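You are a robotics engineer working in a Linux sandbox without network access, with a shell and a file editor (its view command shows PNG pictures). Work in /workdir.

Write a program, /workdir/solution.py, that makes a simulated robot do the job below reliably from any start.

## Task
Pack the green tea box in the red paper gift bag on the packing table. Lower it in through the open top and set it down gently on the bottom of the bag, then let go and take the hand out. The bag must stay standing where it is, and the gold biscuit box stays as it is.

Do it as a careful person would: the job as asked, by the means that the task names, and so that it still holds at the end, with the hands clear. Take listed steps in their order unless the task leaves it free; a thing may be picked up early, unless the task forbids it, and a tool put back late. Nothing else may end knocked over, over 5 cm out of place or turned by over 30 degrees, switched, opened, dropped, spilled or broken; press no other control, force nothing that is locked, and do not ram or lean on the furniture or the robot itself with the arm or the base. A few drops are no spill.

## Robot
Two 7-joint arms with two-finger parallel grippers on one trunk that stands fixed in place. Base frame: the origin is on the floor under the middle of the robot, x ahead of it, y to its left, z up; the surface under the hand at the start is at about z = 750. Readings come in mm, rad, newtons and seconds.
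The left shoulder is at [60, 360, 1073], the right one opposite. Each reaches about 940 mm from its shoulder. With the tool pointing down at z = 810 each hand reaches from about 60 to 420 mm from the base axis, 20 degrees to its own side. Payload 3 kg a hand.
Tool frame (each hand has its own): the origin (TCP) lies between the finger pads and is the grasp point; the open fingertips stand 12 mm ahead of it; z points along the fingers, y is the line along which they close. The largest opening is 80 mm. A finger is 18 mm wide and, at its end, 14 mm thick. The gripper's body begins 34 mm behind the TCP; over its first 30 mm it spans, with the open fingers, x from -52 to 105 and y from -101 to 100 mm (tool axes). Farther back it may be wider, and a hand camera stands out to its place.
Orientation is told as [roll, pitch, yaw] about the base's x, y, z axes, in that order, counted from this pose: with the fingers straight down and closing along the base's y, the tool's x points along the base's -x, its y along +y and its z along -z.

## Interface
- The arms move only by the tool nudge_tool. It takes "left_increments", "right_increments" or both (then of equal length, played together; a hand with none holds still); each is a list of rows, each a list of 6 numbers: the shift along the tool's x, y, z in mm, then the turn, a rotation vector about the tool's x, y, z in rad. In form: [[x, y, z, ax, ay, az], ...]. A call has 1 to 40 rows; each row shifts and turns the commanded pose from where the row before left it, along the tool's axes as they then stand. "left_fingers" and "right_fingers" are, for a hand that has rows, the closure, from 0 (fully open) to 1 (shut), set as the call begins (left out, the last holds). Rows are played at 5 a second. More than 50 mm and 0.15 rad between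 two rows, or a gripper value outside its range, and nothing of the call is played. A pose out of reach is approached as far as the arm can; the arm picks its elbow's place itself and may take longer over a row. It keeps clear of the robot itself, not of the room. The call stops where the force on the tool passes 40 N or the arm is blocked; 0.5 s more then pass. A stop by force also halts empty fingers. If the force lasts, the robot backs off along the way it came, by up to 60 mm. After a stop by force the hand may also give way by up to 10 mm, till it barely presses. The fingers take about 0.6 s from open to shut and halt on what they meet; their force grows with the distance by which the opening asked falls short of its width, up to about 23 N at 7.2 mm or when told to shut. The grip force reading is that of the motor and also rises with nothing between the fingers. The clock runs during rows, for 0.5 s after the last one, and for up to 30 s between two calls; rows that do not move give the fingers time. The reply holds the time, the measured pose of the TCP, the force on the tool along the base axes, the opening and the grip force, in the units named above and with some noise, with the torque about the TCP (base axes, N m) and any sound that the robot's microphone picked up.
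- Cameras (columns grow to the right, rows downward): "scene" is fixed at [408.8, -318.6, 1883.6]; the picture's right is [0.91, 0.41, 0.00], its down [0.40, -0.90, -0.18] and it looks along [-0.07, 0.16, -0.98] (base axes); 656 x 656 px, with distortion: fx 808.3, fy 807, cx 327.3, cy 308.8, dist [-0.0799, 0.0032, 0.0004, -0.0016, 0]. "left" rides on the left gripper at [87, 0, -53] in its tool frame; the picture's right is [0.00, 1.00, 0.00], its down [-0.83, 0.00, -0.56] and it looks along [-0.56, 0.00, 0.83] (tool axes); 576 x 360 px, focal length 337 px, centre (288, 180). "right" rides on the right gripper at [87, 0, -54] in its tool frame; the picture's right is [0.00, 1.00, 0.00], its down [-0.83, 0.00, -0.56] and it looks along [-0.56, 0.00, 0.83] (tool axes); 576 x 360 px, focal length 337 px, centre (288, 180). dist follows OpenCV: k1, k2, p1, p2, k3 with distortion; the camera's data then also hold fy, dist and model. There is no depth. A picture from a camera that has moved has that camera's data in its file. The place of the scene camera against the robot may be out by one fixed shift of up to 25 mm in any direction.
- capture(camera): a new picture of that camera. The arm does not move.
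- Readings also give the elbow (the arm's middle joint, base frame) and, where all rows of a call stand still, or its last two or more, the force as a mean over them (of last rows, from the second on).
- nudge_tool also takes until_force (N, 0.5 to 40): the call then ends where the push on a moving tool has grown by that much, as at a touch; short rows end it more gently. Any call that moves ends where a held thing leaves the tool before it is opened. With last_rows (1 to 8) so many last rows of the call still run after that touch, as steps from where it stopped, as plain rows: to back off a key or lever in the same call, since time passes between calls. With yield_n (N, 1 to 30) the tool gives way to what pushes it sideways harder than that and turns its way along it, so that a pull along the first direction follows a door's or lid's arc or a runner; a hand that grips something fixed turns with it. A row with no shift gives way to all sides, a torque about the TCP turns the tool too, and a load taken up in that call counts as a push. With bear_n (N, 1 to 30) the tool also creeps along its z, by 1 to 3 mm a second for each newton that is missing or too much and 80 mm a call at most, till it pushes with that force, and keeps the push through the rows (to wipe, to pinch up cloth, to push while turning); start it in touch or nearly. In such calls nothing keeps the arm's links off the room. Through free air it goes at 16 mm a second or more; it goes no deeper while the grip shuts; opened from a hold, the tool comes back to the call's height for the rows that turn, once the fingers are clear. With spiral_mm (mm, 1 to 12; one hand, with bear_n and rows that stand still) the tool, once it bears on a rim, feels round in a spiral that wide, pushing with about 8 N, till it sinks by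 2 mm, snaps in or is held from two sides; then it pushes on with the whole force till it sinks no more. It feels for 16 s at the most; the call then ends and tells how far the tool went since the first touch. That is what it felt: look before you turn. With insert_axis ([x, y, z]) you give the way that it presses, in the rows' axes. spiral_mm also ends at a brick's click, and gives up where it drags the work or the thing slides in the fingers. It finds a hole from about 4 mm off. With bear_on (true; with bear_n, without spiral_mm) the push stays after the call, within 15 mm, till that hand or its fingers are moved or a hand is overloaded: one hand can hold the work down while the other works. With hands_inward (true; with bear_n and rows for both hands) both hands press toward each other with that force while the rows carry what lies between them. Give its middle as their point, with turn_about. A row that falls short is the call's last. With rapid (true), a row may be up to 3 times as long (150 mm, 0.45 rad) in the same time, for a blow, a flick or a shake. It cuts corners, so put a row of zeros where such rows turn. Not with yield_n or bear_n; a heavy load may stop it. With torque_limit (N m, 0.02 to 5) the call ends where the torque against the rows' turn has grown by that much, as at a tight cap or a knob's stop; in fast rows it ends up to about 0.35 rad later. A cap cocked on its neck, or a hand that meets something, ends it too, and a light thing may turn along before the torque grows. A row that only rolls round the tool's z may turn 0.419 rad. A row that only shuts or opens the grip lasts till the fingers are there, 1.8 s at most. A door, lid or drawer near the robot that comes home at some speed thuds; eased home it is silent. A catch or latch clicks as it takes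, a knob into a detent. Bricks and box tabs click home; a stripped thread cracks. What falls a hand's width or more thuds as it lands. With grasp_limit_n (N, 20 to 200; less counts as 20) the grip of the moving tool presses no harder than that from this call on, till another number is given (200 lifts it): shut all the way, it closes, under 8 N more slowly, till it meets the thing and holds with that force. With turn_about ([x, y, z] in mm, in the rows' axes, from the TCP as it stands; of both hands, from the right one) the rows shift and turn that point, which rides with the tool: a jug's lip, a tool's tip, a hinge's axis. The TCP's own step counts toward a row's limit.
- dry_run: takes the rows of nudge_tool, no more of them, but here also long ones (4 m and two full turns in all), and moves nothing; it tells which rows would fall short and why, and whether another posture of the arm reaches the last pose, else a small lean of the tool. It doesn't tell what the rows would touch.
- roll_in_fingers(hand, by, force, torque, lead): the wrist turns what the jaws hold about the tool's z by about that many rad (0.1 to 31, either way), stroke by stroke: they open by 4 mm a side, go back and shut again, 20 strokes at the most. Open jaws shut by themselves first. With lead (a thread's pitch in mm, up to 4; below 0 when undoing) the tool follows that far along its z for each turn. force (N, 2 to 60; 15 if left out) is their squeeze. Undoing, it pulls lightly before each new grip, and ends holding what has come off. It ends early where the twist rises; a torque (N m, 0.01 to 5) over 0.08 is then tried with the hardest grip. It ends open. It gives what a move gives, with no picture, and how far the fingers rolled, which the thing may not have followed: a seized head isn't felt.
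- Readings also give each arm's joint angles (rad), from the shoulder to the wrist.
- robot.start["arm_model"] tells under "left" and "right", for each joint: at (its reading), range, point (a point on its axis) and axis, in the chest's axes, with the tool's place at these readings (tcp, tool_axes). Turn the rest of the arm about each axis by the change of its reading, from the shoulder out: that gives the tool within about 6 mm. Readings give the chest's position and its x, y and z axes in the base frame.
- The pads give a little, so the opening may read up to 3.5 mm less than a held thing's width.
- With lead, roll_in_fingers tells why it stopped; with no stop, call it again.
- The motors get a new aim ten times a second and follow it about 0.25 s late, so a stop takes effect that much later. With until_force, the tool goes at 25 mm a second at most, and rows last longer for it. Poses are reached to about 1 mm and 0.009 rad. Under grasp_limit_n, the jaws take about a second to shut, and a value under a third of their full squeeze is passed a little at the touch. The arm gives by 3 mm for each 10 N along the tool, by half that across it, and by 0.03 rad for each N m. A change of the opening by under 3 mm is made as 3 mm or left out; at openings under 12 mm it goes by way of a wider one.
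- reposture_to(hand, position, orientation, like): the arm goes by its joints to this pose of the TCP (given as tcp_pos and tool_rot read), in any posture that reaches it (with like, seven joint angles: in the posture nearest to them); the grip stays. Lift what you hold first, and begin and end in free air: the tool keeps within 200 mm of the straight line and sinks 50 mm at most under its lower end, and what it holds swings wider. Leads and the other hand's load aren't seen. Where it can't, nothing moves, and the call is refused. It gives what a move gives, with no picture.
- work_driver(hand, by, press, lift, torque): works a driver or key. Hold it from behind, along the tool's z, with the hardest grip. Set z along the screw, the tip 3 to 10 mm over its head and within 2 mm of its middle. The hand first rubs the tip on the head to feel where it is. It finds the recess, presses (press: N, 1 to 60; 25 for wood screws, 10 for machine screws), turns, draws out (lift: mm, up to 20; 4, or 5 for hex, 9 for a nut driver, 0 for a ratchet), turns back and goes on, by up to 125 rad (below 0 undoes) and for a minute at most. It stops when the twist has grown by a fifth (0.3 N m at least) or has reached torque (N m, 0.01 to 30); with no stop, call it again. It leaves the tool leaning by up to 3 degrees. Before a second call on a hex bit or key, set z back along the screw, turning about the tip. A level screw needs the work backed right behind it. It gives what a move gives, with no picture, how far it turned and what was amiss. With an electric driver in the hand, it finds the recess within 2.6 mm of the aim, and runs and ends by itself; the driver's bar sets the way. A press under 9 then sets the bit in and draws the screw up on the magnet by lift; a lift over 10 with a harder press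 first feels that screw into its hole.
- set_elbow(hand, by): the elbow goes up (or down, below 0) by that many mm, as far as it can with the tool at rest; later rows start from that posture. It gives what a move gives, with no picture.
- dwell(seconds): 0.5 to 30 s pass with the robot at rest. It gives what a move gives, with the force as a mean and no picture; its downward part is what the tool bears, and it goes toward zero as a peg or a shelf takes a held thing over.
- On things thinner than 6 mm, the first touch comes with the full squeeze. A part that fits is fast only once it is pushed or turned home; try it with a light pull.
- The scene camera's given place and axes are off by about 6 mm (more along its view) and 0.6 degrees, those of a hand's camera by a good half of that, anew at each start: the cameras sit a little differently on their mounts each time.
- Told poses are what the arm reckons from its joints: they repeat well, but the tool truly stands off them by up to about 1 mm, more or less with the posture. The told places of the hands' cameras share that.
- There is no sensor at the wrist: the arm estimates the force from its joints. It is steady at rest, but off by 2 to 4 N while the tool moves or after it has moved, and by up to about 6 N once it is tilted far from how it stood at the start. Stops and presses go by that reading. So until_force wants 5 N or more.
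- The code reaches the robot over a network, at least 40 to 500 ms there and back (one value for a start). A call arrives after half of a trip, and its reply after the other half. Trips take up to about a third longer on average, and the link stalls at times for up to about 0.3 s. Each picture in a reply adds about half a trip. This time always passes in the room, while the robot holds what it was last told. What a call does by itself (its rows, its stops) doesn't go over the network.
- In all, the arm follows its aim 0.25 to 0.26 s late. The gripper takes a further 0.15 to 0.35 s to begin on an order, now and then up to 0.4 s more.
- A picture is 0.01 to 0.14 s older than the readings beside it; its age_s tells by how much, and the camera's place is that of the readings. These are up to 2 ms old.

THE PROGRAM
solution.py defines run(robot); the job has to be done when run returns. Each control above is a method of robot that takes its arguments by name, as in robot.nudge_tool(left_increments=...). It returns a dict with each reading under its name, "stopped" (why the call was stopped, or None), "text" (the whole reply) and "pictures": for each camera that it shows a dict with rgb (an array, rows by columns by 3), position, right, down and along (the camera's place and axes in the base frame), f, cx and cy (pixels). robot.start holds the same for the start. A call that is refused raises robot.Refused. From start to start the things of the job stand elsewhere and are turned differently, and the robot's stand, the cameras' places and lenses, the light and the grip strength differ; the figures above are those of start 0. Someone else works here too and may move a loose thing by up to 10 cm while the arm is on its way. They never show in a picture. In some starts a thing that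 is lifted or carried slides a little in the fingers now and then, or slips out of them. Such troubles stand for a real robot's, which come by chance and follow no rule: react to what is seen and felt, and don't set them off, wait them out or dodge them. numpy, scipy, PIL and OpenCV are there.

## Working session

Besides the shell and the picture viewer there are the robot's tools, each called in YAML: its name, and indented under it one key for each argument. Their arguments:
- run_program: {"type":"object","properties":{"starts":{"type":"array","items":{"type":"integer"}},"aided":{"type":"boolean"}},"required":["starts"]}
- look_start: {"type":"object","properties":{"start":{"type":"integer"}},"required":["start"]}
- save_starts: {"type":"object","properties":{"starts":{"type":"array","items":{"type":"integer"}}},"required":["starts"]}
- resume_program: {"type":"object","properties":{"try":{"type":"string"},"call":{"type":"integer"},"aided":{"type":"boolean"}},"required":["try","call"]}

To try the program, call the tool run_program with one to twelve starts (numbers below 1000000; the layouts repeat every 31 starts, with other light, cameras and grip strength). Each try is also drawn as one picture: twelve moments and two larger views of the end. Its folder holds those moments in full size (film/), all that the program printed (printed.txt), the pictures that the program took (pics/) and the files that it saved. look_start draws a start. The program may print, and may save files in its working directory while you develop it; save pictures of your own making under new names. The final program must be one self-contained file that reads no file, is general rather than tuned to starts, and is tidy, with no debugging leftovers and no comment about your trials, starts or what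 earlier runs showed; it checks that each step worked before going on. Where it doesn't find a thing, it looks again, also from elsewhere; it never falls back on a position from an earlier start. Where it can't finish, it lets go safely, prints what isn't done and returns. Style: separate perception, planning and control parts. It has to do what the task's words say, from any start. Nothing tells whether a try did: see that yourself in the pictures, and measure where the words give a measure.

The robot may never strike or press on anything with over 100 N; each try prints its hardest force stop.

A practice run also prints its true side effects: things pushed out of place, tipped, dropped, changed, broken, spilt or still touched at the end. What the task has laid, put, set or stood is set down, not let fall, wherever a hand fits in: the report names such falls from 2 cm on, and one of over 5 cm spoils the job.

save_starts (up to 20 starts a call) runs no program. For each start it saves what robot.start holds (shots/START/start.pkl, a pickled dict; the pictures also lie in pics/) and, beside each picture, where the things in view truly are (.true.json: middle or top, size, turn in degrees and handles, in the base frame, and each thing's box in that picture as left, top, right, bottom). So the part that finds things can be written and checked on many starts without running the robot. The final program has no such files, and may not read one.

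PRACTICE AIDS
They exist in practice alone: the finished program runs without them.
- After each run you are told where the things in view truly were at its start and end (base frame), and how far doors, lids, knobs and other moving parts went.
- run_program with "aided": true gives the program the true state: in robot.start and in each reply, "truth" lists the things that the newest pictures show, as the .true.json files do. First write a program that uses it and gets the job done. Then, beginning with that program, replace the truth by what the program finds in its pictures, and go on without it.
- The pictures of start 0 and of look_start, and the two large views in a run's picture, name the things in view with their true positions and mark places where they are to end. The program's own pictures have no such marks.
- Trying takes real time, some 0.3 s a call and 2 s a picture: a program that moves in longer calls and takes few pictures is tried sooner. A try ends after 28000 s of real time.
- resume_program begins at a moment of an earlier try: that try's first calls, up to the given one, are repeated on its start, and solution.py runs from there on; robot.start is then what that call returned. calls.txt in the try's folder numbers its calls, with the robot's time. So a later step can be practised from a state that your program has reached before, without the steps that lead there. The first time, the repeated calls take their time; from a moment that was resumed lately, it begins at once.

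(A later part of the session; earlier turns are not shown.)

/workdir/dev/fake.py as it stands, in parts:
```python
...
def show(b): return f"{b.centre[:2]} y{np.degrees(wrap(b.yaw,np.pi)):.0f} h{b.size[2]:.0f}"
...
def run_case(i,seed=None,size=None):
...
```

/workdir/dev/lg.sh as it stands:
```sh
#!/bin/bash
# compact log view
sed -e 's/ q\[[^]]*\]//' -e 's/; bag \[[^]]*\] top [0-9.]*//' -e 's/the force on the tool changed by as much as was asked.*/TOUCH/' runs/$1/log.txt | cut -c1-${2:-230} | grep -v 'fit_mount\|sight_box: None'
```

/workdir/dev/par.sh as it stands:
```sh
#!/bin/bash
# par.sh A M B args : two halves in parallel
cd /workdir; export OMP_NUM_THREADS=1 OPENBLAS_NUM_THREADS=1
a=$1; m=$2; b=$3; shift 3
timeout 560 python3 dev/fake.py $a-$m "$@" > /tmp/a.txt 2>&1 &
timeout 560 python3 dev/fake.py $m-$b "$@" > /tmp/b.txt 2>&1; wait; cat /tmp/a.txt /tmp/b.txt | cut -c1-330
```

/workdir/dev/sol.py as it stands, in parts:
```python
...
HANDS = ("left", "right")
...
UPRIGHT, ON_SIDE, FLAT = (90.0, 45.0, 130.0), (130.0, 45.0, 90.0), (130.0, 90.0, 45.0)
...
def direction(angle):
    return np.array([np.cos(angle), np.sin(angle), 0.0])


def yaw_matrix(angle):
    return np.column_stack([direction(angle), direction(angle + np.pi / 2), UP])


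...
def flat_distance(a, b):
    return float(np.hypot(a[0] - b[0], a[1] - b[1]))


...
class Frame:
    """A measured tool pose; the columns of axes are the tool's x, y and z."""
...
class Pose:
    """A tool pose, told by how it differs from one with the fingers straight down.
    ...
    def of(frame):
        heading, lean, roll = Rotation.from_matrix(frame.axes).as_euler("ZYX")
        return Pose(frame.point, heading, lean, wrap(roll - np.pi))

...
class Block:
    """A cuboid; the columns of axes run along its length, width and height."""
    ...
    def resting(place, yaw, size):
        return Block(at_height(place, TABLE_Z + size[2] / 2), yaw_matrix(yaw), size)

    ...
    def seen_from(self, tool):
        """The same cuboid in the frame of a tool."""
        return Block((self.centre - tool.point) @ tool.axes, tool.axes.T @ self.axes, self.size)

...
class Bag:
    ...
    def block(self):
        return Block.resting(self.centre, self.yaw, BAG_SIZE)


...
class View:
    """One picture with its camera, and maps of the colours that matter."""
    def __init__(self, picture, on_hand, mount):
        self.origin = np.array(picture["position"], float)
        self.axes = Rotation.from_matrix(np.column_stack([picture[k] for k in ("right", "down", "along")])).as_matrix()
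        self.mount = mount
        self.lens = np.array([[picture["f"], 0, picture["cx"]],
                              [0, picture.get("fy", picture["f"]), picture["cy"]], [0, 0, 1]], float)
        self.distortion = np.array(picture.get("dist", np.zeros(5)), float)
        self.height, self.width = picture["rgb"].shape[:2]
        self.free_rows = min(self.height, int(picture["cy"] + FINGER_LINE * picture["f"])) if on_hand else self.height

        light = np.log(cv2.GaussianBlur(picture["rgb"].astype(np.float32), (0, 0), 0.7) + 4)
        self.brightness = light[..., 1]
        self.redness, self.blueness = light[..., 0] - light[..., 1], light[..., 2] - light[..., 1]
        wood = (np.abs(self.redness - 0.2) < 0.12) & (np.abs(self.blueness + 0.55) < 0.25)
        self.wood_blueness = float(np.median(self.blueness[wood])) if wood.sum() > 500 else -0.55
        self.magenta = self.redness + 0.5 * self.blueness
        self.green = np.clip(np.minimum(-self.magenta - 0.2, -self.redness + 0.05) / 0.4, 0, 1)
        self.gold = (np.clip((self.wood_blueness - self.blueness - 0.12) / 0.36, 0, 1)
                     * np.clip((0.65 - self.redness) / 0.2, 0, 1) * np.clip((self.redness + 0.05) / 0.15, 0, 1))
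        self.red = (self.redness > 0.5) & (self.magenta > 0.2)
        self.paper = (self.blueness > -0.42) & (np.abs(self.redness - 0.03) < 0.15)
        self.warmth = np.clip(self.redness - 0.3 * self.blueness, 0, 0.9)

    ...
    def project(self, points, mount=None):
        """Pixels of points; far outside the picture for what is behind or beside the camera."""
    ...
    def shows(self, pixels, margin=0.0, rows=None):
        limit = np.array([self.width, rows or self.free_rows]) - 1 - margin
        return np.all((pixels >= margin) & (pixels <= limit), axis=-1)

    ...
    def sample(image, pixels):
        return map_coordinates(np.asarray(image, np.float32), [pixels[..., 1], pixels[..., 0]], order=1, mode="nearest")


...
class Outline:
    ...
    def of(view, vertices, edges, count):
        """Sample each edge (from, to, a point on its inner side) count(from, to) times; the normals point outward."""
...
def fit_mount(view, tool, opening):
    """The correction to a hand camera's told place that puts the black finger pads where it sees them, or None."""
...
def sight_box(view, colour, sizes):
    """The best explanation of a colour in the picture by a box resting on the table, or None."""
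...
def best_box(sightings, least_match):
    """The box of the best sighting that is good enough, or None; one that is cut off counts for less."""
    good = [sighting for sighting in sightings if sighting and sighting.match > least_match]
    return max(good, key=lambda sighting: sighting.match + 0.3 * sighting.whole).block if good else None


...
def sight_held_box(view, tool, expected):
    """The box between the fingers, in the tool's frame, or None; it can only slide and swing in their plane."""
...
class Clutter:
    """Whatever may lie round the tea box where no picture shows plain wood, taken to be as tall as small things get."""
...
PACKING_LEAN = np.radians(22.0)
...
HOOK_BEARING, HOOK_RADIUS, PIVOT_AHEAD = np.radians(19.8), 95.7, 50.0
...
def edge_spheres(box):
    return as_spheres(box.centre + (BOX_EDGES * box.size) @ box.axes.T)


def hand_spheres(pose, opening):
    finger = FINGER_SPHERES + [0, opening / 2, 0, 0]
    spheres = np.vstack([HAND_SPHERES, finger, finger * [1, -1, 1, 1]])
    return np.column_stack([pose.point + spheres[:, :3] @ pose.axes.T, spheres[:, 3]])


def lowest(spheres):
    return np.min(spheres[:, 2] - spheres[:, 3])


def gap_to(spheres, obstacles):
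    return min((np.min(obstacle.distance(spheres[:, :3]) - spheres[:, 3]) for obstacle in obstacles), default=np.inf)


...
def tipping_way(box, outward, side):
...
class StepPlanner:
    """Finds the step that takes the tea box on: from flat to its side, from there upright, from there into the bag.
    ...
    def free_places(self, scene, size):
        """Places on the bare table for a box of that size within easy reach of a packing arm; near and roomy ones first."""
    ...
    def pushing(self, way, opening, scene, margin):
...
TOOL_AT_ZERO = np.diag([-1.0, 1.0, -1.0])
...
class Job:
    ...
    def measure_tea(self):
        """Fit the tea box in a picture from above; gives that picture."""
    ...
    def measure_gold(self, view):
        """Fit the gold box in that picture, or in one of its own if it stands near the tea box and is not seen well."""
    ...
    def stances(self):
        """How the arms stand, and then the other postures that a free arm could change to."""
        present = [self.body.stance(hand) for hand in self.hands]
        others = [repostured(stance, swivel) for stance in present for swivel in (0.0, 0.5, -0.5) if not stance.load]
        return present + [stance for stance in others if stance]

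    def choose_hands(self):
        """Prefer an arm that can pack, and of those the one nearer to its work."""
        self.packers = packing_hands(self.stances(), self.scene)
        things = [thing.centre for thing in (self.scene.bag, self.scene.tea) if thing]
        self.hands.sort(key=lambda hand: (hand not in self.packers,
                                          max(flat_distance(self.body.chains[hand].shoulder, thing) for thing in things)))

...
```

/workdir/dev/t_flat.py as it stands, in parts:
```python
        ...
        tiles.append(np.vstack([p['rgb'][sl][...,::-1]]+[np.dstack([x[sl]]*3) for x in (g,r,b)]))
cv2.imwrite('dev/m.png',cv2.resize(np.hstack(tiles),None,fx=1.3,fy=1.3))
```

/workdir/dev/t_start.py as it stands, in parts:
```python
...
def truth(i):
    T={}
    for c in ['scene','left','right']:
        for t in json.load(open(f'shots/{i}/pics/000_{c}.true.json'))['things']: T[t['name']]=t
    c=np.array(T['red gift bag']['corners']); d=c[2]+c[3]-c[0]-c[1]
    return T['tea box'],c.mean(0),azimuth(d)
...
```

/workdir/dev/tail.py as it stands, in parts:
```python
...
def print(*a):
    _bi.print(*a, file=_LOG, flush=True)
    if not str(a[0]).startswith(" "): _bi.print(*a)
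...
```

```bash
cd /workdir; bash dev/lg.sh 031_start63 200 | sed -n 18,70p
```

```text
  t38 l 35r [812.6 359.1 949.2] hd-135 ln22 w70.1 F[1.1, 0.6, -0.1]  
  pic2 left TRUE tea [813.0, 361.0, 815.0] y-135.0 t0
    refit: [812.4 359.7 815. ] y45.2 m0.91
  t43 l 18r [831.7 379.2 870.6] hd-135 ln22 w70.1 F[-1.2, 1.3, 0.3]  
  pic3 left TRUE tea [813.0, 361.0, 815.0] y-135.0 t0
    sight_held_box: d[-2.7 -0.2  1.1] swing0.1
  t46 l 5r [832.1 379.1 870.8] hd-135 ln22 w44.2 F[-0.9, 0.8, -0.4]  
  t48 l 6r [834.4 380.8 930.6] hd-135 ln22 w44.2 F[-0.4, 0.2, -1.3]  
  t51 l 12r [ 833.5  380.7 1212.8] hd-135 ln22 w44.2 F[-1.2, 1.8, -0.6]  
    entry side 1 tw5 ease20 rim-1.2
  t61 l 40r [ 727.5  153.8 1212.1] hd51 ln9 w44.2 F[0.0, 0.9, -2.1]  
  t66 l 22r [ 669.2   31.6 1207.9] hd-43 ln2 w44.2 F[0.4, 0.9, -2.5]  
  pic4 left TRUE tea [701.0, 2.0, 1165.0] y-43.0 t20
    sight_held_box: d[ 0.9 -0.9 -0.1] swing-0.2
    fit_rim: [ 745.3   36.2 1046. ] y41.1 m1.00 len75 ends20
  t76 l 40r [ 668.8   34.9 1037.5] hd-43 ln22 w44.2 F[-0.9, -1.1, -2.1]  
  t83 l 32r [673.6  29.2 893. ] hd-43 ln22 w44.2 F[-0.1, 0.4, -1.2]  
  t88 l 19r [675.4  28.9 871.6] hd-43 ln22 w44.2 F[0.2, -1.4, -1.8] stopped in row 18 (left hand): TOUCH
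  t90 l 4r [675.3  29.  871.6] hd-43 ln22 w56.2 F[0.3, -1.2, -1.8]  
  t99 l 40r [ 670.8   28.  1141.9] hd-43 ln5 w56.2 F[-0.5, 1.5, 0.5]  
  t101 l 9r [ 668.3   30.4 1210.2] hd-43 ln2 w56.2 F[0.9, -0.1, -0.1]  
    plan_giving_way: [ 439.9 -235.3 1326. ]
  t107 r 8r [ 439.5 -235.5 1326.1] hd170 ln-0 w80.0 F[-0.4, 0.3, 0.4]  
  t116 l 40r [ 550.7  165.4 1199.4] hd-147 ln-44 w56.2 F[-1.2, 0.0, 0.4]  
  t120 l 16r [ 626.   163.3 1195.1] hd-48 ln-62 w56.2 F[0.1, 1.9, -0.9]  
  pic5 left TRUE tea [694.0, 11.0, 816.0] y-43.0 t0
    fit_rim: [ 743.3   31.5 1046. ] y42.2 m0.93 len900 ends245
    plan_giving_way: [ 386.6 -313.2 1326. ]
  t124 r 8r [ 385.9 -312.5 1325.9] hd160 ln0 w80.0 F[-0.5, 0.8, 0.7]  
  t132 l 38r [ 657.2  -28.1 1192.9] hd47 ln-26 w56.2 F[-0.5, 0.1, -0.2]  
  pic6 left TRUE tea [694.0, 11.0, 816.0] y-43.0 t0
    sight_box: tea [695.9  10.9 815. ] y-43.2 m0.94 True
  t143 l 14r [ 745.6   11.4 1159.3] hd0 ln-38 w56.2 F[0.0, -0.3, 0.4]  
  pic7 left TRUE tea [694.0, 11.0, 816.0] y-43.0 t0
  t146 l 8r [ 641.5  190.  1179.1] hd-0 ln-25 w56.2 F[1.1, 1.0, 1.3]  
  pic8 left TRUE tea [694.0, 11.0, 816.0] y-43.0 t0
  t150 l 14r [ 461.1   11.6 1177.5] hd0 ln-26 w56.2 F[0.3, 0.5, 0.0]  
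  pic9 left TRUE tea [694.0, 11.0, 816.0] y-43.0 t0
    plan_giving_way: [ 383.1 -426.9 1326. ]
  t153 r 8r [ 382.8 -427.1 1326.9] hd140 ln0 w80.0 F[0.8, 0.8, -0.2]  
  t157 l 14r [ 641.  -169.4 1177.9] hd0 ln-26 w56.2 F[0.5, -0.9, 0.3]  
  pic10 left TRUE tea [694.0, 11.0, 816.0] y-43.0 t0
Setback: no arm finds a way to take the box into the bag.
  t171 l 15r [ 706.4   71.1 1270.9] hd-48 ln-25 w56.2 F[-0.3, 0.2, -1.0]  
  pic11 left TRUE tea [694.0, 11.0, 816.0] y-43.0 t0
    fit_rim: [ 743.6   32.1 1046. ] y42.1 m0.95 len950 ends240
    sight_box: tea [695.3   9.8 815. ] y-43.0 m0.94 True
The tea box is in the bag.
```

```bash
cd /workdir; ls runs/*/pics.pkl | wc -l; du -sh runs; cat > dev/cases.py <<'EOF'
"""Logged hand pictures with the true tea box."""
import sys,pickle,glob,os; sys.path.insert(0,'dev')
import sol
from sol import *
def things(p):
    t=p.get('truth') or []; t=t['things'] if isinstance(t,dict) else t
    return {x['name']:x for x in t}
def tool_of(st,h): return Frame(np.array(st[h+'_tcp_pos']),Rotation.from_euler('xyz',st[h+'_tool_rot']).as_matrix()@TOOL_AT_ZERO)
def load(run):
    P=pickle.load(open(run+'/pics.pkl','rb')); s=run.split('start')[1]; M={}
    if os.path.exists(f'shots/{s}/start.pkl'):
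        d=pickle.load(open(f'shots/{s}/start.pkl','rb'))
        for h in HANDS: M[h]=fit_mount(View(d['pictures'][h],True,np.zeros(6)),tool_of(d,h),d[h+'_gripper_width'])
    for p in P:
        h=p['cam']
        if h in HANDS and M.get(h) is None and p['state'][h+'_gripper_width']>78:
            M[h]=fit_mount(View(p,True,np.zeros(6)),tool_of(p['state'],h),p['state'][h+'_gripper_width'])
    for p in P: p['mount']=M.get(p['cam']) if M.get(p['cam']) is not None else np.zeros(6)
    return P
if __name__=='__main__':
    out=[]
    for run in sorted(sum((glob.glob(f'runs/{a}*') for a in sys.argv[2:]),[])):
        if not os.path.exists(run+'/pics.pkl'): continue
        last=None;n=0
        for k,p in enumerate(load(run)):
            t=things(p).get('tea box')
            if not t or p['cam']=='scene': continue
            st=p['state']; h=p['cam']; z=t['centre'][2]-750
            size={65:UPRIGHT,66:UPRIGHT,45:ON_SIDE,22:FLAT,23:FLAT}.get(round(z))
            if not size or st[h+'_tcp_pos'][2]<1100: continue
            v=View(p,True,p['mount']); b=Block.resting(t['centre'],0,(100,100,size[2]))
            if not v.shows(v.project(b.corners)).all(): continue
            key=(tuple(t['centre']),tuple(np.round(np.array(st[h+'_tcp_pos'])/20)))
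            if key in [o[4] for o in out if o[0]==run] or sum(o[0]==run and o[4][0]==key[0] for o in out)>=(4 if size==FLAT else 1): continue
            out.append((run,k,p,(t['centre'],size,t['yaw']),key))
    pickle.dump(out,open(sys.argv[1],'wb')); print(len(out),sum(o[3][1]==FLAT for o in out))
EOF
python3 dev/cases.py /tmp/cases.pkl 012 02 031
```

```text
43
807M	runs
96 12
```

```bash
cd /workdir; cat > dev/t_green.py <<'EOF'
import sys; sys.path.insert(0,'dev')
from cases import *
from multiprocessing import Pool
cv2.setNumThreads(1)
C=pickle.load(open(sys.argv[1],'rb'))
def disk(n): return cv2.getStructuringElement(cv2.MORPH_ELLIPSE,(n,n))
def variants(v):
    vivid=np.clip(np.minimum(-v.magenta - 0.2, -v.redness + 0.05) / 0.4, 0, 1)
    seeds=cv2.morphologyEx((vivid>0.5).astype(np.uint8),cv2.MORPH_OPEN,np.ones((3,3)))
    near=cv2.dilate(seeds,np.ones((61,61)))
    pale=np.clip(np.minimum(-v.redness,0.3-v.blueness)/0.25,0,1)*near
    return {'old':vivid,'close':cv2.morphologyEx(vivid,cv2.MORPH_CLOSE,disk(21)),'pale':np.maximum(vivid,pale),
      'both':cv2.morphologyEx(np.maximum(vivid,pale).astype(np.float32),cv2.MORPH_CLOSE,disk(15))}
def one(c):
    run,k,p,(centre,size,yaw),_=c; v=View(p,True,p['mount']); o=f"{run[5:]:12s} {k:2d} h{size[2]:3.0f}"; R=[]
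    for n,g in variants(v).items():
        s=sight_box(v,g,(UPRIGHT,ON_SIDE,FLAT))
        R.append((flat_distance(s.block.centre,centre),s.match,s.block.size==size) if s else (99,0,False))
        o+=f" | {n} {R[-1][0]:4.1f} m{R[-1][1]:.2f} {'  ' if R[-1][2] else 'XX'}"
    return o,R
with Pool(2) as P: res=P.map(one,C)
for (o,R),c in zip(res,C):
    if c[3][1]!=UPRIGHT or min(r[1] for r in R)<0.8 or max(r[0] for r in R)>4: print(o)
A=np.array([R for o,R in res],float); print(np.median(A,axis=0).round(2), A.mean(axis=0).round(2))
EOF
export OMP_NUM_THREADS=1 OPENBLAS_NUM_THREADS=1; time python3 dev/t_green.py /tmp/cases.pkl
```

```text
012_start10   5 h130 | old  3.9 m0.97    | close  3.9 m0.97    | pale  4.2 m0.98    | both  4.2 m0.98   
012_start11   0 h130 | old 99.0 m0.00 XX | close 99.0 m0.00 XX | pale 42.0 m0.08    | both 42.0 m0.08   
012_start12   0 h130 | old 20.7 m0.27    | close 20.8 m0.27    | pale 21.4 m0.25    | both 21.4 m0.25   
012_start2    0 h130 | old 99.0 m0.00 XX | close 99.0 m0.00 XX | pale 99.0 m0.00 XX | both 99.0 m0.00 XX
012_start2   13 h 45 | old  4.2 m0.96    | close  4.2 m0.96    | pale  4.1 m0.96    | both  4.1 m0.96   
012_start2   14 h 45 | old  3.5 m0.84    | close  3.5 m0.86    | pale  3.6 m0.98    | both  3.6 m0.98   
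012_start2   16 h 45 | old  3.8 m0.89    | close  3.8 m0.92    | pale  4.0 m0.98    | both  4.0 m0.98   
012_start2   18 h 45 | old  4.0 m0.88    | close  3.9 m0.90    | pale  4.2 m0.98    | both  4.2 m0.98   
012_start4    0 h130 | old  5.6 m0.64    | close  5.6 m0.65    | pale 42.9 m0.70 XX | both 42.9 m0.70 XX
012_start5    9 h130 | old  2.2 m0.77    | close  2.2 m0.77    | pale  1.6 m0.85    | both  1.6 m0.85   
029_start12   0 h130 | old 20.4 m0.27    | close 20.4 m0.27    | pale 21.1 m0.26    | both 21.1 m0.26   
029_start15   1 h130 | old  0.2 m0.79    | close  0.3 m0.80    | pale  0.1 m0.93    | both  0.1 m0.93   
029_start15   6 h130 | old  4.4 m0.86    | close  4.4 m0.86    | pale  3.5 m0.95    | both  3.5 m0.95   
029_start17   0 h130 | old 99.0 m0.00 XX | close 99.0 m0.00 XX | pale 99.0 m0.00 XX | both 99.0 m0.00 XX
029_start17  13 h130 | old  2.9 m0.74    | close  2.9 m0.74    | pale  2.5 m0.82    | both  2.5 m0.82   
029_start17  17 h130 | old  2.7 m0.74    | close  2.7 m0.74    | pale  2.2 m0.77    | both  2.2 m0.77   
029_start18   0 h130 | old  7.7 m0.85    | close  7.8 m0.85    | pale  6.7 m0.87    | both  6.7 m0.86   
029_start18   6 h130 | old  4.2 m0.86    | close  4.4 m0.86    | pale  3.4 m0.96    | both  3.4 m0.96   
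029_start19   0 h130 | old 37.6 m0.35    | close 37.6 m0.35    | pale 37.8 m0.36    | both 37.8 m0.36   
029_start19  11 h130 | old  4.1 m0.94    | close  4.1 m0.94    | pale  2.8 m0.98    | both  2.8 m0.98   
029_start2    0 h130 | old 99.0 m0.00 XX | close 99.0 m0.00 XX | pale 99.0 m0.00 XX | both 99.0 m0.00 XX
029_start2   10 h 90 | old  3.1 m0.93    | close  3.1 m0.93    | pale  3.6 m0.94    | both  3.6 m0.94   
029_start2   20 h130 | old  4.3 m0.92    | close  4.3 m0.92    | pale  3.5 m0.97    | both  3.5 m0.97   
029_start9   11 h130 | old  4.6 m0.91    | close  4.6 m0.91    | pale  3.3 m0.98    | both  3.3 m0.98   
031_start1    5 h130 | old  4.2 m0.95    | close  4.2 m0.95    | pale  3.7 m0.97    | both  3.7 m0.97   
031_start20   1 h130 | old  0.5 m0.76    | close  0.5 m0.75    | pale  1.1 m0.97    | both  1.1 m0.97   
031_start20   5 h 45 | old 54.2 m0.51 XX | close 53.9 m0.55 XX | pale 53.1 m0.57 XX | both 53.2 m0.57 XX
031_start20   6 h 45 | old  1.9 m0.60    | close  1.9 m0.66    | pale  1.6 m0.93    | both  1.6 m0.92   
031_start20   7 h 45 | old  1.0 m0.64    | close  0.9 m0.70    | pale  0.8 m0.93    | both  0.7 m0.93   
031_start20   8 h 45 | old  1.4 m0.62    | close  1.4 m0.67    | pale  1.3 m0.91    | both  1.2 m0.92   
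031_start24   0 h130 | old 99.0 m0.00 XX | close 99.0 m0.00 XX | pale 99.0 m0.00 XX | both 99.0 m0.00 XX
031_start24   6 h130 | old  3.9 m0.79    | close  3.6 m0.79    | pale  3.1 m0.95    | both  3.1 m0.95   
031_start24  11 h130 | old  6.1 m0.84    | close  6.1 m0.84    | pale  4.8 m0.97    | both  4.8 m0.97   
031_start29   0 h130 | old  2.6 m0.64    | close  2.6 m0.64    | pale  1.9 m0.66    | both  1.9 m0.66   
031_start29   5 h130 | old  5.1 m0.96    | close  5.1 m0.96    | pale  5.9 m0.98    | both  6.0 m0.99   
031_start32   9 h 45 | old  8.7 m0.79 XX | close  3.8 m0.82    | pale  3.0 m0.98    | both  3.0 m0.99   
031_start32  10 h 45 | old 35.6 m0.41 XX | close 29.6 m0.55 XX | pale  1.9 m0.98    | both  1.9 m0.98   
031_start32  18 h 45 | old 27.5 m0.40 XX | close 41.6 m0.45 XX | pale  2.4 m0.98    | both  2.4 m0.98   
031_start32  23 h 45 | old 25.9 m0.37 XX | close 36.8 m0.40 XX | pale  1.4 m0.99    | both  1.4 m0.99   
[[2.68 0.91 1.  ]
 [2.66 0.91 1.  ]
 [2.49 0.97 1.  ]
 [2.49 0.97 1.  ]] [[9.75 0.8  0.9 ]
 [9.89 0.81 0.91]
 [8.52 0.88 0.94]
 [8.52 0.88 0.94]]
real	0m36.196s
user	1m7.839s
sys	0m0.251s
```

```bash
cd /workdir; cp dev/sol.py /tmp/sol_old.py; python3 - <<'EOF'
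p='src/1_perception.py'; s=open(p).read()
s=s.replace("""        self.green = np.clip(np.minimum(-self.magenta - 0.2, -self.redness + 0.05) / 0.4, 0, 1)
""","""        vivid = np.clip(np.minimum(-self.magenta - 0.2, -self.redness + 0.05) / 0.4, 0, 1)
        in_glare = np.clip(np.minimum(-self.redness, 0.3 - self.blueness) / 0.25, 0, 1)
        near_vivid = cv2.dilate(cv2.erode((vivid > 0.5).astype(np.uint8), np.ones((3, 3))), np.ones((63, 63)))
        self.green = np.maximum(vivid, in_glare * near_vivid)
""")
open(p,'w').write(s)
EOF
bash dev/build.sh tail.py; cat dev/t_start.py; cat > dev/t_held.py <<'EOF'
import sys; sys.path.insert(0,'dev'); sys.path.insert(0,'/tmp')
from cases import *
import sol_old
np.set_printoptions(precision=1,suppress=True)
for run in sorted(glob.glob('runs/029*')+glob.glob('runs/031*')):
    o=[]
    for k,p in enumerate(load(run)):
        t=things(p).get('tea box'); h=p['cam']
        if not t or h=='scene': continue
        T=tool_of(p['state'],h)
        if np.linalg.norm(T.point-t['centre'])>75 or abs(Pose.of(T).lean-PACKING_LEAN)>0.03: continue
        b=Block(np.array(t['centre'],float),yaw_matrix(np.radians(t['yaw'])),UPRIGHT); e=b.seen_from(T)
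        r=[m.sight_held_box(m.View(p,True,p['mount']),T,e) for m in (sol_old,sol)]
        o.append(' '.join(str(x.centre-e.centre) if x else 'None' for x in r))
    print(run[5:],' | '.join(o))
EOF
export OMP_NUM_THREADS=1 OPENBLAS_NUM_THREADS=1; python3 dev/t_held.py
```

```text
import sys,pickle,json,time; sys.path.insert(0,'dev')
from sol import *
def truth(i):
    T={}
    for c in ['scene','left','right']:
        for t in json.load(open(f'shots/{i}/pics/000_{c}.true.json'))['things']: T[t['name']]=t
    c=np.array(T['red gift bag']['corners']); d=c[2]+c[3]-c[0]-c[1]
    return T['tea box'],c.mean(0),azimuth(d)
if __name__=='__main__':
  for i in range(int(sys.argv[1]),int(sys.argv[2])):
    d=pickle.load(open(f'shots/{i}/start.pkl','rb')); tea,bc,by=truth(i); s=f'{i:2d}'; t0=time.time()
    for c in ('scene','left','right'):
        v=View(d['pictures'][c],c!='scene',np.zeros(6))
        sc,b=guess_bag(v)
        s+=f' | {c[0]} bag {sc:.2f} {flat_distance(b.centre,bc):4.0f} {np.degrees(wrap(b.yaw-by,np.pi)):3.0f}'
        g=sight_box(v,v.green,(UPRIGHT,ON_SIDE,FLAT))
        s+=f' tea {g.match:.2f}{"W" if g.whole else " "}{g.block.size[2]:3.0f} {flat_distance(g.block.centre,tea["centre"]):3.0f} {np.degrees(wrap(g.block.yaw-np.radians(tea["yaw"]),np.pi)):3.0f}' if g else ' tea none'+' '*12
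    print(s,f'{time.time()-t0:.1f}')
029_start1 
029_start12 [-0.2  0.5  0.4] [-0.3  0.5  0.2] | [0.1 1.  0.4] [0.1 1.  0.1]
029_start13 [-0.8 -0.3  0.6] [-0.8 -0.3  0.4] | [-1.2  1.3  0.4] [-1.3  1.3  0.1]
029_start14 [-0.2  1.1  0.3] [-0.3  1.1  0.1] | [-1.1  1.2  0.8] [-1.2  1.2  0.6] | [-0.7  1.1  0.9] [-0.7  1.1  0.6]
029_start15 [-3.1 -0.5  0.3] [-3.1 -0.5  0.2] | [-3.7 -1.2  0.9] [-3.7 -1.2  0.8]
029_start16 [-1.3  0.4  0.2] [-1.5  0.3  0.1] | [-2.6  0.2  0.4] [-2.2  0.2 -0.1]
029_start17 [-0.7  0.7  1.4] [-0.8  0.7  1.3] | [0.4 0.8 1.1] [0.4 0.7 0.9] | [0.1 1.  1. ] [0.1 1.  0.9] | [-0.  -0.3  1.6] [ 0.1 -0.3  1.4]
029_start18 [ 0.3  0.7 -0.7] [ 0.4  0.8 -0.9] | [-1.   0.9  0.6] [-1.   0.9  0.3]
029_start19 [-0.2 -0.6  0.4] [-0.3 -0.6  0.3] | [-1.2 -1.5  1.3] [-1.3 -1.5  1.1]
029_start2 [-0.5 -1.9  0.6] [-0.7 -1.9  0.4] | [ 0.  -1.3  0.6] [-0.1 -1.3  0.4] | [-0.2 -1.2  1.4] [-0.2 -1.3  1.2]
029_start7 [-1.5  0.9 -0. ] [-1.2  0.9  0.5] | [-3.5  0.8  0.7] [-3.4  0.8  0.6]
029_start9 [-0.6  0.7  0.2] [-0.6  0.6  0.2] | [-2.   1.7  0.1] [-1.8  1.7  0.1]
031_start1 [-1.4 -0.9  0.9] [-1.5 -0.9  0.8]
031_start20 [-0.5  0.4  0. ] [-0.6  0.4 -0.1]
031_start21 [-0.3 -0.6  0.4] [-0.5 -0.6  0.2] | [-1.8 -2.1  1.2] [-1.9 -2.1  0.9]
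031_start22 [-0.6 -1.   1. ] [-0.5 -1.   0.9] | [-0.4 -0.8  1. ] [-0.4 -0.8  0.7]
031_start23 [-0.7 -0.8  0.5] [-0.7 -0.8  0.5] | [-0.6 -1.3  0.3] [-0.4 -1.3  0.2]
031_start24 [-2.3  0.4 -0.2] [-2.3  0.4 -0.2] | [-2.6  0.4  0.2] [-2.3  0.4  0.1]
031_start25 [-0.6 -1.2  1. ] [-0.6 -1.2  0.8] | [-0.6 -1.   1. ] [-0.6 -1.   0.7]
031_start26 [-2.4 -2.   0.8] [-2.6 -2.   0.6] | [ 0.  -2.2  0.1] [-0.1 -2.2 -0.1]
031_start27 [ 0.5 -0.5 -0.1] [ 0.6 -0.5  0.1] | [-0.5 -3.3 -0.2] [-0.5 -3.3 -0.1]
031_start29 [-2.4 -0.3  0.1] [-2.4 -0.3  0. ] | [-2.8 -1.3  0.4] [-2.5 -1.3  0.3]
031_start32 [-0.7 -0.9  0.2] [-0.7 -0.9  0.1] | [-1.3 -0.5  0.7] [-1.3 -0.5  0.6]
031_start63 [-2.4 -0.1  1. ] [-2.4 -0.1  0.9]
```

```bash
cd /workdir; cat > dev/t_rough.py <<'EOF'
import sys; sys.path.insert(0,'dev')
from t_start import *
from multiprocessing import Pool
cv2.setNumThreads(1)
def one(i):
    d=pickle.load(open(f'shots/{i}/start.pkl','rb')); tea,bc,by=truth(i)
    V=[View(d['pictures'][c],c!='scene',np.zeros(6)) for c in ('scene','left','right')]
    S=[sight_box(v,v.green,(UPRIGHT,ON_SIDE,FLAT)) for v in V]; b=best_box(S,0.45)
    return f"{i}:"+(f"{flat_distance(b.centre,tea['centre']):.0f}/h{b.size[2]:.0f}" if b else 'none')
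with Pool(2) as P: print(' '.join(P.map(one,range(40))))
EOF
export OMP_NUM_THREADS=1 OPENBLAS_NUM_THREADS=1; python3 dev/t_rough.py; bash dev/par.sh 0 8 16 1 f
```

```text
0:9/h130 1:24/h130 2:3/h130 3:1/h130 4:16/h130 5:8/h130 6:8/h130 7:14/h130 8:7/h130 9:3/h130 10:10/h130 11:2/h130 12:5/h130 13:12/h130 14:17/h130 15:3/h130 16:6/h130 17:1/h130 18:24/h130 19:8/h130 20:16/h130 21:32/h130 22:3/h130 23:5/h130 24:4/h130 25:13/h130 26:17/h130 27:2/h130 28:2/h130 29:2/h130 30:9/h130 31:23/h130 32:7/h130 33:7/h130 34:4/h130 35:2/h130 36:8/h130 37:8/h130 38:3/h130 39:19/h130
 0 [372. -44.] y-66 h45: Setback: no arm finds a way to take the box into the bag. | Setback: no arm finds a way to take the box into the bag. | Not done: the tea box is not packed in the bag. 17s
 1 [690. 450.] y-45 h45: rep0.6 | tip l g26 4s | Move l ln-35 o45 w70 g12 4s | (up20 d38) | Pack l ln22 o28 w70 g92 4s | OK 18s
 2 [ 518. -130.] y-41 h45: Setback: no arm finds a way to take the box into the bag. | Setback: no arm finds a way to take the box into the bag. | Not done: the tea box is not packed in the bag. 17s
 3 [629. 403.] y73 h45: drag l g38 3s | tip l g25 0s | Move l ln-35 o45 w70 g29 1s | (up20 d71) | Pack l ln22 o28 w70 g80 0s | OK 5s
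 4 [421.   1.] y-58 h45: Setback: no arm finds a way to take the box into the bag. | Setback: no arm finds a way to take the box into the bag. | Not done: the tea box is not packed in the bag. 18s
 5 [646. 399.] y39 h45: drag l g68 3s | tip l g28 0s | rep0.7 | Move l ln0 o0 w70 g74 7s | (up20 d11) | Move l ln-45 o45 w70 g50 2s | (up150 d44) | Pack l ln22 o28 w70 g79 0s | OK 14s
 6 [822.  73.] y56 h45: Setback: no arm finds a way to take the box into the bag. | Setback: no arm finds a way to take the box into the bag. | Not done: the tea box is not packed in the bag. 20s
 7 [441. 377.] y67 h45: Setback: no arm finds a way to take the box into the bag. | Setback: no arm finds a way to take the box into the bag. | Not done: the tea box is not packed in the bag. 2s
 8 [389.  49.] y30 h45: Setback: no arm finds a way to take the box into the bag. | Setback: no arm finds a way to take the box into the bag. | Not done: the tea box is not packed in the bag. 19s
 9 [727. 103.] y-59 h45: Setback: no arm finds a way to take the box into the bag. | Setback: no arm finds a way to take the box into the bag. | Not done: the tea box is not packed in the bag. 15s
10 [737. 330.] y39 h45: Setback: no arm finds a way to take the box into the bag. | Setback: no arm finds a way to take the box into the bag. | Not done: the tea box is not packed in the bag. 17s
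11 [ 469. -116.] y23 h45: Setback: no arm finds a way to take the box into the bag. | Setback: no arm finds a way to take the box into the bag. | Not done: the tea box is not packed in the bag. 19s
12 [435.  41.] y-55 h45: Setback: no arm finds a way to take the box into the bag. | Setback: no arm finds a way to take the box into the bag. | Not done: the tea box is not packed in the bag. 18s
13 [649. 111.] y58 h45: Setback: no arm finds a way to take the box into the bag. | Setback: no arm finds a way to take the box into the bag. | Not done: the tea box is not packed in the bag. 23s
14 [407. -40.] y-2 h45: Setback: no arm finds a way to take the box into the bag. | Setback: no arm finds a way to take the box into the bag. | Not done: the tea box is not packed in the bag. 18s
15 [527. -50.] y38 h45: Setback: no arm finds a way to take the box into the bag. | Setback: no arm finds a way to take the box into the bag. | Not done: the tea box is not packed in the bag. 18s
```

```bash
cd /workdir; sed -n '/^def run/,$p' dev/tail_flat.py | head -80; for r in runs/01[4-9]* runs/02[0-7]*; do echo "== $r"; tail -n 6 $r/printed.txt | cut -c1-170; done
```

```text
def run(robot):
    job = Job(robot); body = job.body; hand = "left"
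    job.scene = Scene(Bag(np.array([501, -400, RIM_Z]), np.radians(-93)), None, Block.resting((645, -205), np.pi/2, UPRIGHT))
    body.nudge(hand, [[0.0]*6]*4, left_fingers=0.0)
    out = np.radians(219); first = True; home = np.array([520, 0, 750.])
    R0, PRESS = 9, 7
    for du, dl, dyaw, dz in ((0,0,0,0), (3.5,0,0,0), (-4,0,0,0), (0,6,4,0), (0,-8,-4,0), (0,0,0,2), (0,0,0,-2), (-6,0,0,0), (6,0,0,0)):
        t = _tea(body.readings)[0]
        if t[3][1] > 800: print("not flat"); break
        out += wrap(np.radians(t[1]) - out, np.pi); o = out + np.radians(dyaw)
        u = direction(o); pivot = at_height(t[0], TABLE_Z + dz) + (50 + du) * u + dl * direction(o + np.pi/2)
        tip = np.array([0, -40.0, 12.0]); h = 45 - 80 * np.sin(np.radians(R0))
        def at(th, du, dz, roll):
            a = np.arctan2(h, 90) + np.radians(th); r = np.hypot(h, 90)
            p = Pose(pivot + (du - r * np.cos(a)) * u + (dz + r * np.sin(a)) * UP, o + np.pi / 2, 0.0, np.radians(roll)); return p.shifted(-p.axes @ tip)
        if first: body.move("right", [Pose(np.array([440, -480, 1326.]), np.radians(-60), 0.0)]); job.travel(plan_travel(body.stance(hand), at(0, -13, 5, -R0), [])); first = False
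        else: body.move(hand, [at(0, -13, 90, -R0), at(0, -13, 5, -R0)], (15, .08))
        way = [at(0, 0, 5, -R0), at(0, 0, -PRESS, -R0), at(0, 0, -PRESS, -R0)]
        way += [at(th, 0, dz, roll) for th, dz, roll in ((12,-7,3),(24,-7,15),(36,-4,27),(48,-1,35),(60,0,36),(72,2,36),(86,6,36))]
        r = body.play(hand, way, (5.0, 0.06)); F = body.readings[hand + "_wrist_force"]; mid = _tea(body.readings)
        p = body.pose(hand); body.move(hand, [replace(p.shifted(45 * UP - 15 * u), roll=0.2)], (10.0, 0.08))
        t = _tea(body.readings)[0]; print((du, dl, dyaw, dz), r, F, mid, "->", t, f"moved {(t[0] - pivot) @ u:.0f}")
        if t[3][1] > 800:
            out += wrap(np.radians(t[1]) - out, np.pi); u = direction(out)
            g = Pose(at_height(t[0], 828), out + np.pi / 2, 0.0)
            body.move(hand, [g.shifted(70 * UP), g], (15, .08)); body.nudge(hand, [[0.0]*6]*5, left_fingers=1.0)
            out = np.radians(180); u = direction(out); e = home + 45 * u
            def lay(r): return Pose(e + (22.5*np.cos(r) - 78*np.sin(r)) * u + (1 + 22.5*np.sin(r) + 78*np.cos(r)) * UP, out + np.pi/2, 0.0, -r)
            body.move(hand, [g.shifted(3*UP), lay(0), lay(.3), lay(.62)], (10, .08)); body.nudge(hand, [[0.0]*6]*5, left_fingers=0.0)
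            body.move(hand, [body.pose(hand).backed(70)], (10.0, 0.03))
== runs/014_start2
  File "solution.py", line 1313, in run
    body.move(hand, m.waypoints)
                    ^^^^^^^^^^^
AttributeError: 'NoneType' object has no attribute 'waypoints'
== runs/015_start2
    self.note_roughly([self.view(camera, picture) for camera, picture in robot.start["pictures"].items()])
    ~~~~~~~~~~~~~~~~~^^^^^^^^^^^^^^^^^^^^^^^^^^^^^^^^^^^^^^^^^^^^^^^^^^^^^^^^^^^^^^^^^^^^^^^^^^^^^^^^^^^^^
  File "solution.py", line 1084, in note_roughly
    score, bag = max(map(guess_bag, views), key=lambda guess: guess[0])
                 ~~~^^^^^^^^^^^^^^^^^^^^^^^^^^^^^^^^^^^^^^^^^^^^^^^^^^^
ValueError: max() iterable argument is empty
== runs/016_start2
  File "solution.py", line 1165, in travel
    self.make_room(motion)
    ~~~~~~~~~~~~~~^^^^^^^^
  File "solution.py", line 1161, in make_room
    raise Setback("the other arm can't get out of the way")
<run_path>.Setback: the other arm can't get out of the way
== runs/017_start2
55 [453.7 103.6 846.3] [-0.6, -2.4, 0.2] [([441.0, 94.0, 772.0], 39.0, 90, [750.0, 795.0])]
60 [459.6 109.7 847.1] [-0.7, -3.8, 0.8] [([441.0, 94.0, 772.0], 39.0, 90, [750.0, 795.0])]
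65 [466.7 113.7 848.4] [-0.1, -3.4, 1.3] [([441.0, 94.0, 772.0], 39.0, 90, [750.0, 795.0])]
70 [472.3 119.7 848.2] [0.1, -3.2, 0.3] [([441.0, 94.0, 772.0], 39.0, 90, [750.0, 795.0])]
75 [479.7 125.5 848.4] [1.2, -2.4, 1.6] [([441.0, 94.0, 772.0], 39.0, 90, [750.0, 795.0])]
[([441.0, 94.0, 772.0], 39.0, 90, [750.0, 795.0])]
== runs/018_start2
0.15 [481.5  61.8 775.7] 68.0 [-0.8, -0.3, 0.2] [0.14, 0.02, 0.06] [([425.0, 82.0, 772.0], 39.0, 90, [750.0, 795.0])] None
0.25 [481.6  61.8 775.7] 60.1 [-1.0, -0.2, 0.4] [0.13, 0.0, 0.06] [([425.0, 82.0, 772.0], 39.0, 90, [750.0, 795.0])] None
0.3 [481.7  61.8 775.8] 56.1 [-0.1, -0.4, 0.5] [0.14, 0.04, 0.05] [([425.0, 82.0, 772.0], 39.0, 90, [750.0, 795.0])] None
0.35 [481.6  61.8 775.8] 50.2 [-1.0, -0.4, 0.1] [0.11, 0.04, 0.05] [([422.0, 83.0, 772.0], 38.0, 90, [750.0, 795.0])] None
0.45 [480.9  62.3 775.9] 44.9 [-0.7, -0.4, 0.6] [0.13, 0.02, -0.01] [([417.0, 84.0, 772.0], 38.0, 90, [750.0, 795.0])] None
lift [481.1  61.  794.2] 44.9 [-0.5, 0.9, -0.3] [0.01, 0.05, 0.08] [([417.0, 84.0, 772.0], 38.0, 90, [750.0, 795.0])] None
== runs/019_start2
  File "solution.py", line 1318, in run
    body.move(hand, [at(e, k - PRESS * min(1, (45 - th) / 20), -th / 2)], (2.0, 0.03)); show(th)
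    ~~~~~~~~~^^^^^^^^^^^^^^^^^^^^^^^^^^^^^^^^^^^^^^^^^^^^^^^^^^^^^^^^^^^^^^^^^^^^^^^^^
  File "solution.py", line 1025, in move
    raise Setback(f"a move of the {hand} hand ended early ({stopped})")
<run_path>.Setback: a move of the left hand ended early (stopped in row 3 (left hand): the force on the tool passed its limit at 40 N (the readings are from after the sto
== runs/020_start2
26.0 [367.   34.3 782.8] [0.4, -0.8, 0.9] [([428.0, 83.0, 772.0], 39.0, 90, [750.0, 795.0])] None
23.5 [366.9  34.2 779.5] [0.7, -1.7, 0.5] [([428.0, 83.0, 772.0], 39.0, 90, [750.0, 795.0])] None
21.0 [367.3  34.2 776.6] [0.6, -1.0, 0.4] [([428.0, 83.0, 772.0], 39.0, 90, [750.0, 795.0])] None
18.5 [366.8  33.5 773.6] [1.0, -1.9, 1.0] [([428.0, 83.0, 772.0], 39.0, 90, [750.0, 795.0])] None
off [351.2  21.2 785.6] [1.6, -1.5, 2.0] [([428.0, 83.0, 772.0], 39.0, 90, [750.0, 795.0])] None
back [315.9  -6.8 851.3] [1.4, -1.2, 1.5] [([428.0, 83.0, 772.0], 39.0, 90, [750.0, 795.0])] None
== runs/021_start2
D2 P7 None [324.5   1.6 785. ] [1.1, -1.6, 0.1] [([406.0, 67.0, 795.0], 39.0, 90, [750.0, 840.0])] None
  laid [373.   41.  878.4] [0.9, -0.7, -0.6] [([407.0, 68.0, 795.0], 39.0, 90, [750.0, 840.0])] None
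D7 P5 None [329.5   5.9 785.1] [0.2, -2.9, -0.1] [([407.0, 68.0, 795.0], 39.0, 90, [750.0, 840.0])] None
  laid [373.9  41.3 878.7] [1.0, -0.7, -0.9] [([409.0, 70.0, 795.0], -141.0, 90, [750.0, 840.0])] None
D7 P9 None [332.3   7.6 783.9] [1.1, -0.6, 1.3] [([409.0, 70.0, 795.0], -141.0, 90, [750.0, 840.0])] None
  laid [375.8  42.8 878.1] [1.1, -0.9, -0.3] [([410.0, 71.0, 795.0], 39.0, 90, [750.0, 840.0])] None
== runs/022_start2
down: th 0 pivot -11.4 tip e22.2 k29.2 on box d-33.6 h29.2 Fout 0.1 Fz 0.8
down: th 0 pivot -11.4 tip e22.0 k26.8 on box d-33.4 h26.8 Fout -0.3 Fz 0.0
down: th 0 pivot -11.4 tip e21.9 k24.6 on box d-33.3 h24.6 Fout -0.1 Fz 0.1
down: th 0 pivot -11.4 tip e21.8 k21.6 on box d-33.2 h21.7 Fout -1.0 Fz 0.7
down: th 0 pivot -11.4 tip e22.7 k19.3 on box d-34.1 h19.3 Fout -0.6 Fz 1.3
off: th 0 pivot -11.4 tip e42.9 k30.6 on box d-54.3 h30.7 Fout -0.9 Fz 0.4
== runs/023_start2
48: th 38 z796.0 pivot 7.9 w79.9 Fout -0.6 Fz 1.5 None
54: th 44 z798.0 pivot 8.0 w79.9 Fout -0.4 Fz 3.0 None
60: th 50 z799.0 pivot 7.8 w79.9 Fout 0.1 Fz 2.7 None
66: th 57 z800.0 pivot 7.6 w79.9 Fout 0.7 Fz 3.8 None
72: th 57 z800.0 pivot 13.3 w79.9 Fout 1.2 Fz 7.0 None
back: th 37 z795.0 pivot 53.0 w79.9 Fout 1.0 Fz 0.4 None
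== runs/024_start2
  File "solution.py", line 1324, in run
    body.move(hand, [body.pose(hand).backed(60)], (8.0, 0.03))
    ~~~~~~~~~^^^^^^^^^^^^^^^^^^^^^^^^^^^^^^^^^^^^^^^^^^^^^^^^^
  File "solution.py", line 1029, in move
    raise Setback(f"a move of the {hand} hand ended early ({stopped})")
<run_path>.Setback: a move of the left hand ended early (the arm fell short)
== runs/025_start2
  File "solution.py", line 1324, in run
    body.move(hand, [body.pose(hand).backed(60)], (8.0, 0.03))
    ~~~~~~~~~^^^^^^^^^^^^^^^^^^^^^^^^^^^^^^^^^^^^^^^^^^^^^^^^^
  File "solution.py", line 1029, in move
    raise Setback(f"a move of the {hand} hand ended early ({stopped})")
<run_path>.Setback: a move of the left hand ended early (the arm fell short)
== runs/026_start2
right_grip_force: 0.0
right_joint angles: [0.127, -0.487, 0.421, 1.847, 0.192, 1.738, -2.15]
right_elbow: [-25.1, -337.1, 1387.9]
left joints allow a turn about the tool's z of: [1.571, -4.014]
chest position: [-0.1, -0.0, 1072.9]
chest axes: [[1.0, 0.0, 0.0], [0.0, 1.0, 0.0001], [0.0, -0.0001, 1.0]]
== runs/027_start2
(0, 6, 4, 0) None [-0.4, -1.3, 0.0] [([430.0, -5.0, 795.0], -179.0, 90, [750.0, 840.0])] -> ([430.0, -5.0, 795.0], -179.0, 90, [750.0, 840.0]) moved 33
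(0, -8, -4, 0) None [-0.4, -2.0, 0.4] [([436.0, 3.0, 795.0], 1.0, 90, [750.0, 840.0])] -> ([436.0, 3.0, 795.0], 1.0, 90, [750.0, 840.0]) moved 29
(0, 0, 0, 2) None [0.4, -2.1, 0.9] [([498.0, -1.0, 772.0], 0.0, 90, [750.0, 795.0])] -> ([498.0, -1.0, 772.0], 0.0, 90, [750.0, 795.0]) moved -35
(0, 0, 0, -2) None [0.8, -0.6, 1.1] [([421.0, -1.0, 795.0], 0.0, 90, [750.0, 840.0])] -> ([421.0, -1.0, 795.0], 0.0, 90, [750.0, 840.0]) moved 27
(-6, 0, 0, 0) None [0.3, -1.4, 1.4] [([440.0, 0.0, 795.0], 0.0, 90, [750.0, 840.0])] -> ([440.0, 0.0, 795.0], 0.0, 90, [750.0, 840.0]) moved 29
(6, 0, 0, 0) None [0.1, -3.1, 1.7] [([429.0, -1.0, 795.0], -180.0, 90, [750.0, 840.0])] -> ([429.0, -1.0, 795.0], -180.0, 90, [750.0, 840.0]) moved 28
```

```bash
cd /workdir; cat > dev/t_why.py <<'EOF'
import sys; sys.path.insert(0,'dev')
import fake
from fake import *
class J2(J):
    def choose_step(s):
        s.measure_gold(s.measure_tea()); s.scene.clutter=sol.Clutter(0,s.scene.tea); s.choose_hands(); sc=s.scene
        print(show(sc.tea),'packers',s.packers)
        P=StepPlanner(s.stances(),s.packers)
        for outward,side in product(sc.tea.yaw + np.array([0.5, -0.5]) * np.pi,(1,-1)):
            way=tipping_way(sc.tea,outward,side); S=np.vstack([hand_spheres(p,80) for p in way])
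            landed = Block.resting(sc.tea.centre + (PIVOT_AHEAD + 30) * direction(outward), sc.tea.yaw, ON_SIDE)
            print('  gaps',[round(gap_to(S,[o])) for o in sc.bystanders],'land',round(gap_to(edge_spheres(landed),sc.bystanders)),'kin',bool(P.pushing(way,80,replace(sc,gold=None,clutter=None),-100)), 'low',lowest(S))
        print('  places',len(P.free_places(sc,FLAT)))
        raise KeyError
fake.J=J2
for i in (0,2,4,6,7,8,9,13):
    try: run_case(i,1,FLAT)
    except KeyError: pass
EOF
python3 dev/t_why.py
```

```text
[372. -44.] y-66 h45 packers ['right']
  gaps [20, -9, -26] land 0 kin False low 773.7236844369538
  gaps [68, -9, -26] land 0 kin True low 773.7236844369539
  gaps [68, -25, -20] land -22 kin True low 773.7236844369538
  gaps [20, -21, -20] land -22 kin False low 773.7236844369539
  places 7
[ 518. -130.] y-41 h45 packers ['right']
  gaps [-93, 4, -26] land -34 kin True low 773.7236844369538
  gaps [-59, 43, -26] land -34 kin True low 773.7236844369539
  gaps [-23, 39, -21] land 22 kin True low 773.7236844369538
  gaps [-23, -5, -21] land 22 kin True low 773.7236844369539
  places 22
[421.   1.] y-58 h45 packers ['right']
  gaps [92, 131, -12] land 0 kin True low 773.7236844369538
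  gaps [53, 92, -12] land 0 kin False low 773.7236844369539
  gaps [30, 188, -26] land 10 kin False low 773.7236844369538
  gaps [78, 188, -26] land 10 kin True low 773.7236844369539
  places 15
[822.  73.] y56 h45 packers ['right']
  gaps [220, -11, 6] land 67 kin False low 773.7236844369538
  gaps [268, 30, 23] land 67 kin False low 773.7236844369539
  gaps [269, 27, -26] land 7 kin False low 773.7236844369538
  gaps [221, -19, -26] land 7 kin False low 773.7236844369539
  places 10
[441. 377.] y67 h45 packers ['left', 'right']
  gaps [25, -44, -26] land 31 kin False low 773.7236844369538
  gaps [70, -44, -26] land 31 kin False low 773.7236844369539
  gaps [27, -45, -24] land -17 kin False low 773.7236844369538
  gaps [-19, -45, -24] land -17 kin False low 773.7236844369539
  places 39
[389.  49.] y30 h45 packers ['right']
  gaps [51, 56, -22] land 0 kin True low 773.7236844369538
  gaps [51, 45, -22] land 0 kin True low 773.7236844369539
  gaps [-79, -13, -26] land 13 kin True low 773.7236844369538
  gaps [-79, 1, -26] land 13 kin True low 773.7236844369539
  places 5
[727. 103.] y-59 h45 packers ['right']
  gaps [246, 34, 11] land 30 kin False low 773.7236844369538
  gaps [246, 34, 11] land 30 kin False low 773.7236844369539
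  gaps [137, -11, 1] land 0 kin False low 773.7236844369538
  gaps [137, -10, 1] land 0 kin True low 773.7236844369539
  places 2
[649. 111.] y58 h45 packers ['right']
  gaps [124, 10, -22] land 7 kin False low 773.7236844369538
  gaps [170, 51, -22] land 7 kin False low 773.7236844369539
  gaps [163, 30, 36] land 16 kin False low 773.7236844369538
  gaps [115, -12, 23] land 16 kin False low 773.7236844369539
  places 9
```

```bash
cd /workdir; cat > dev/t_top.py <<'EOF'
import sys; sys.path.insert(0,'dev')
from t_start import *
ims=[]
for i in (0,1,2,3,7,8,13,24,28):
    d=pickle.load(open(f'shots/{i}/start.pkl','rb'))
    g=np.stack(np.meshgrid(np.arange(1200,0,-4.),np.arange(1100,-1000,-4.),[750.],indexing='ij'),-1)[:,:,0]
    im=np.zeros(g.shape,np.uint8)
    for c in ('right','left','scene'):
        p=d['pictures'][c]; v=View(p,c!='scene',np.zeros(6)); px=v.project(g.reshape(-1,3)); ok=v.shows(px).reshape(g.shape[:2])
        a=np.stack([v.sample(p['rgb'][...,k],px) for k in (2,1,0)],-1).reshape(g.shape).astype(np.uint8); im[ok]=a[ok]
    for y in (360,-360): cv2.circle(im,(int((1100-y)/4),int((1200-60)/4)),175,(255,255,0),1)
    cv2.putText(im,str(i),(5,20),0,0.7,(255,255,255),2); ims.append(im)
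cv2.imwrite('dev/m.png',np.vstack([np.hstack(ims[k:k+3]) for k in (0,3,6)]))
EOF
python3 dev/t_top.py
```

```text
(no output)
```

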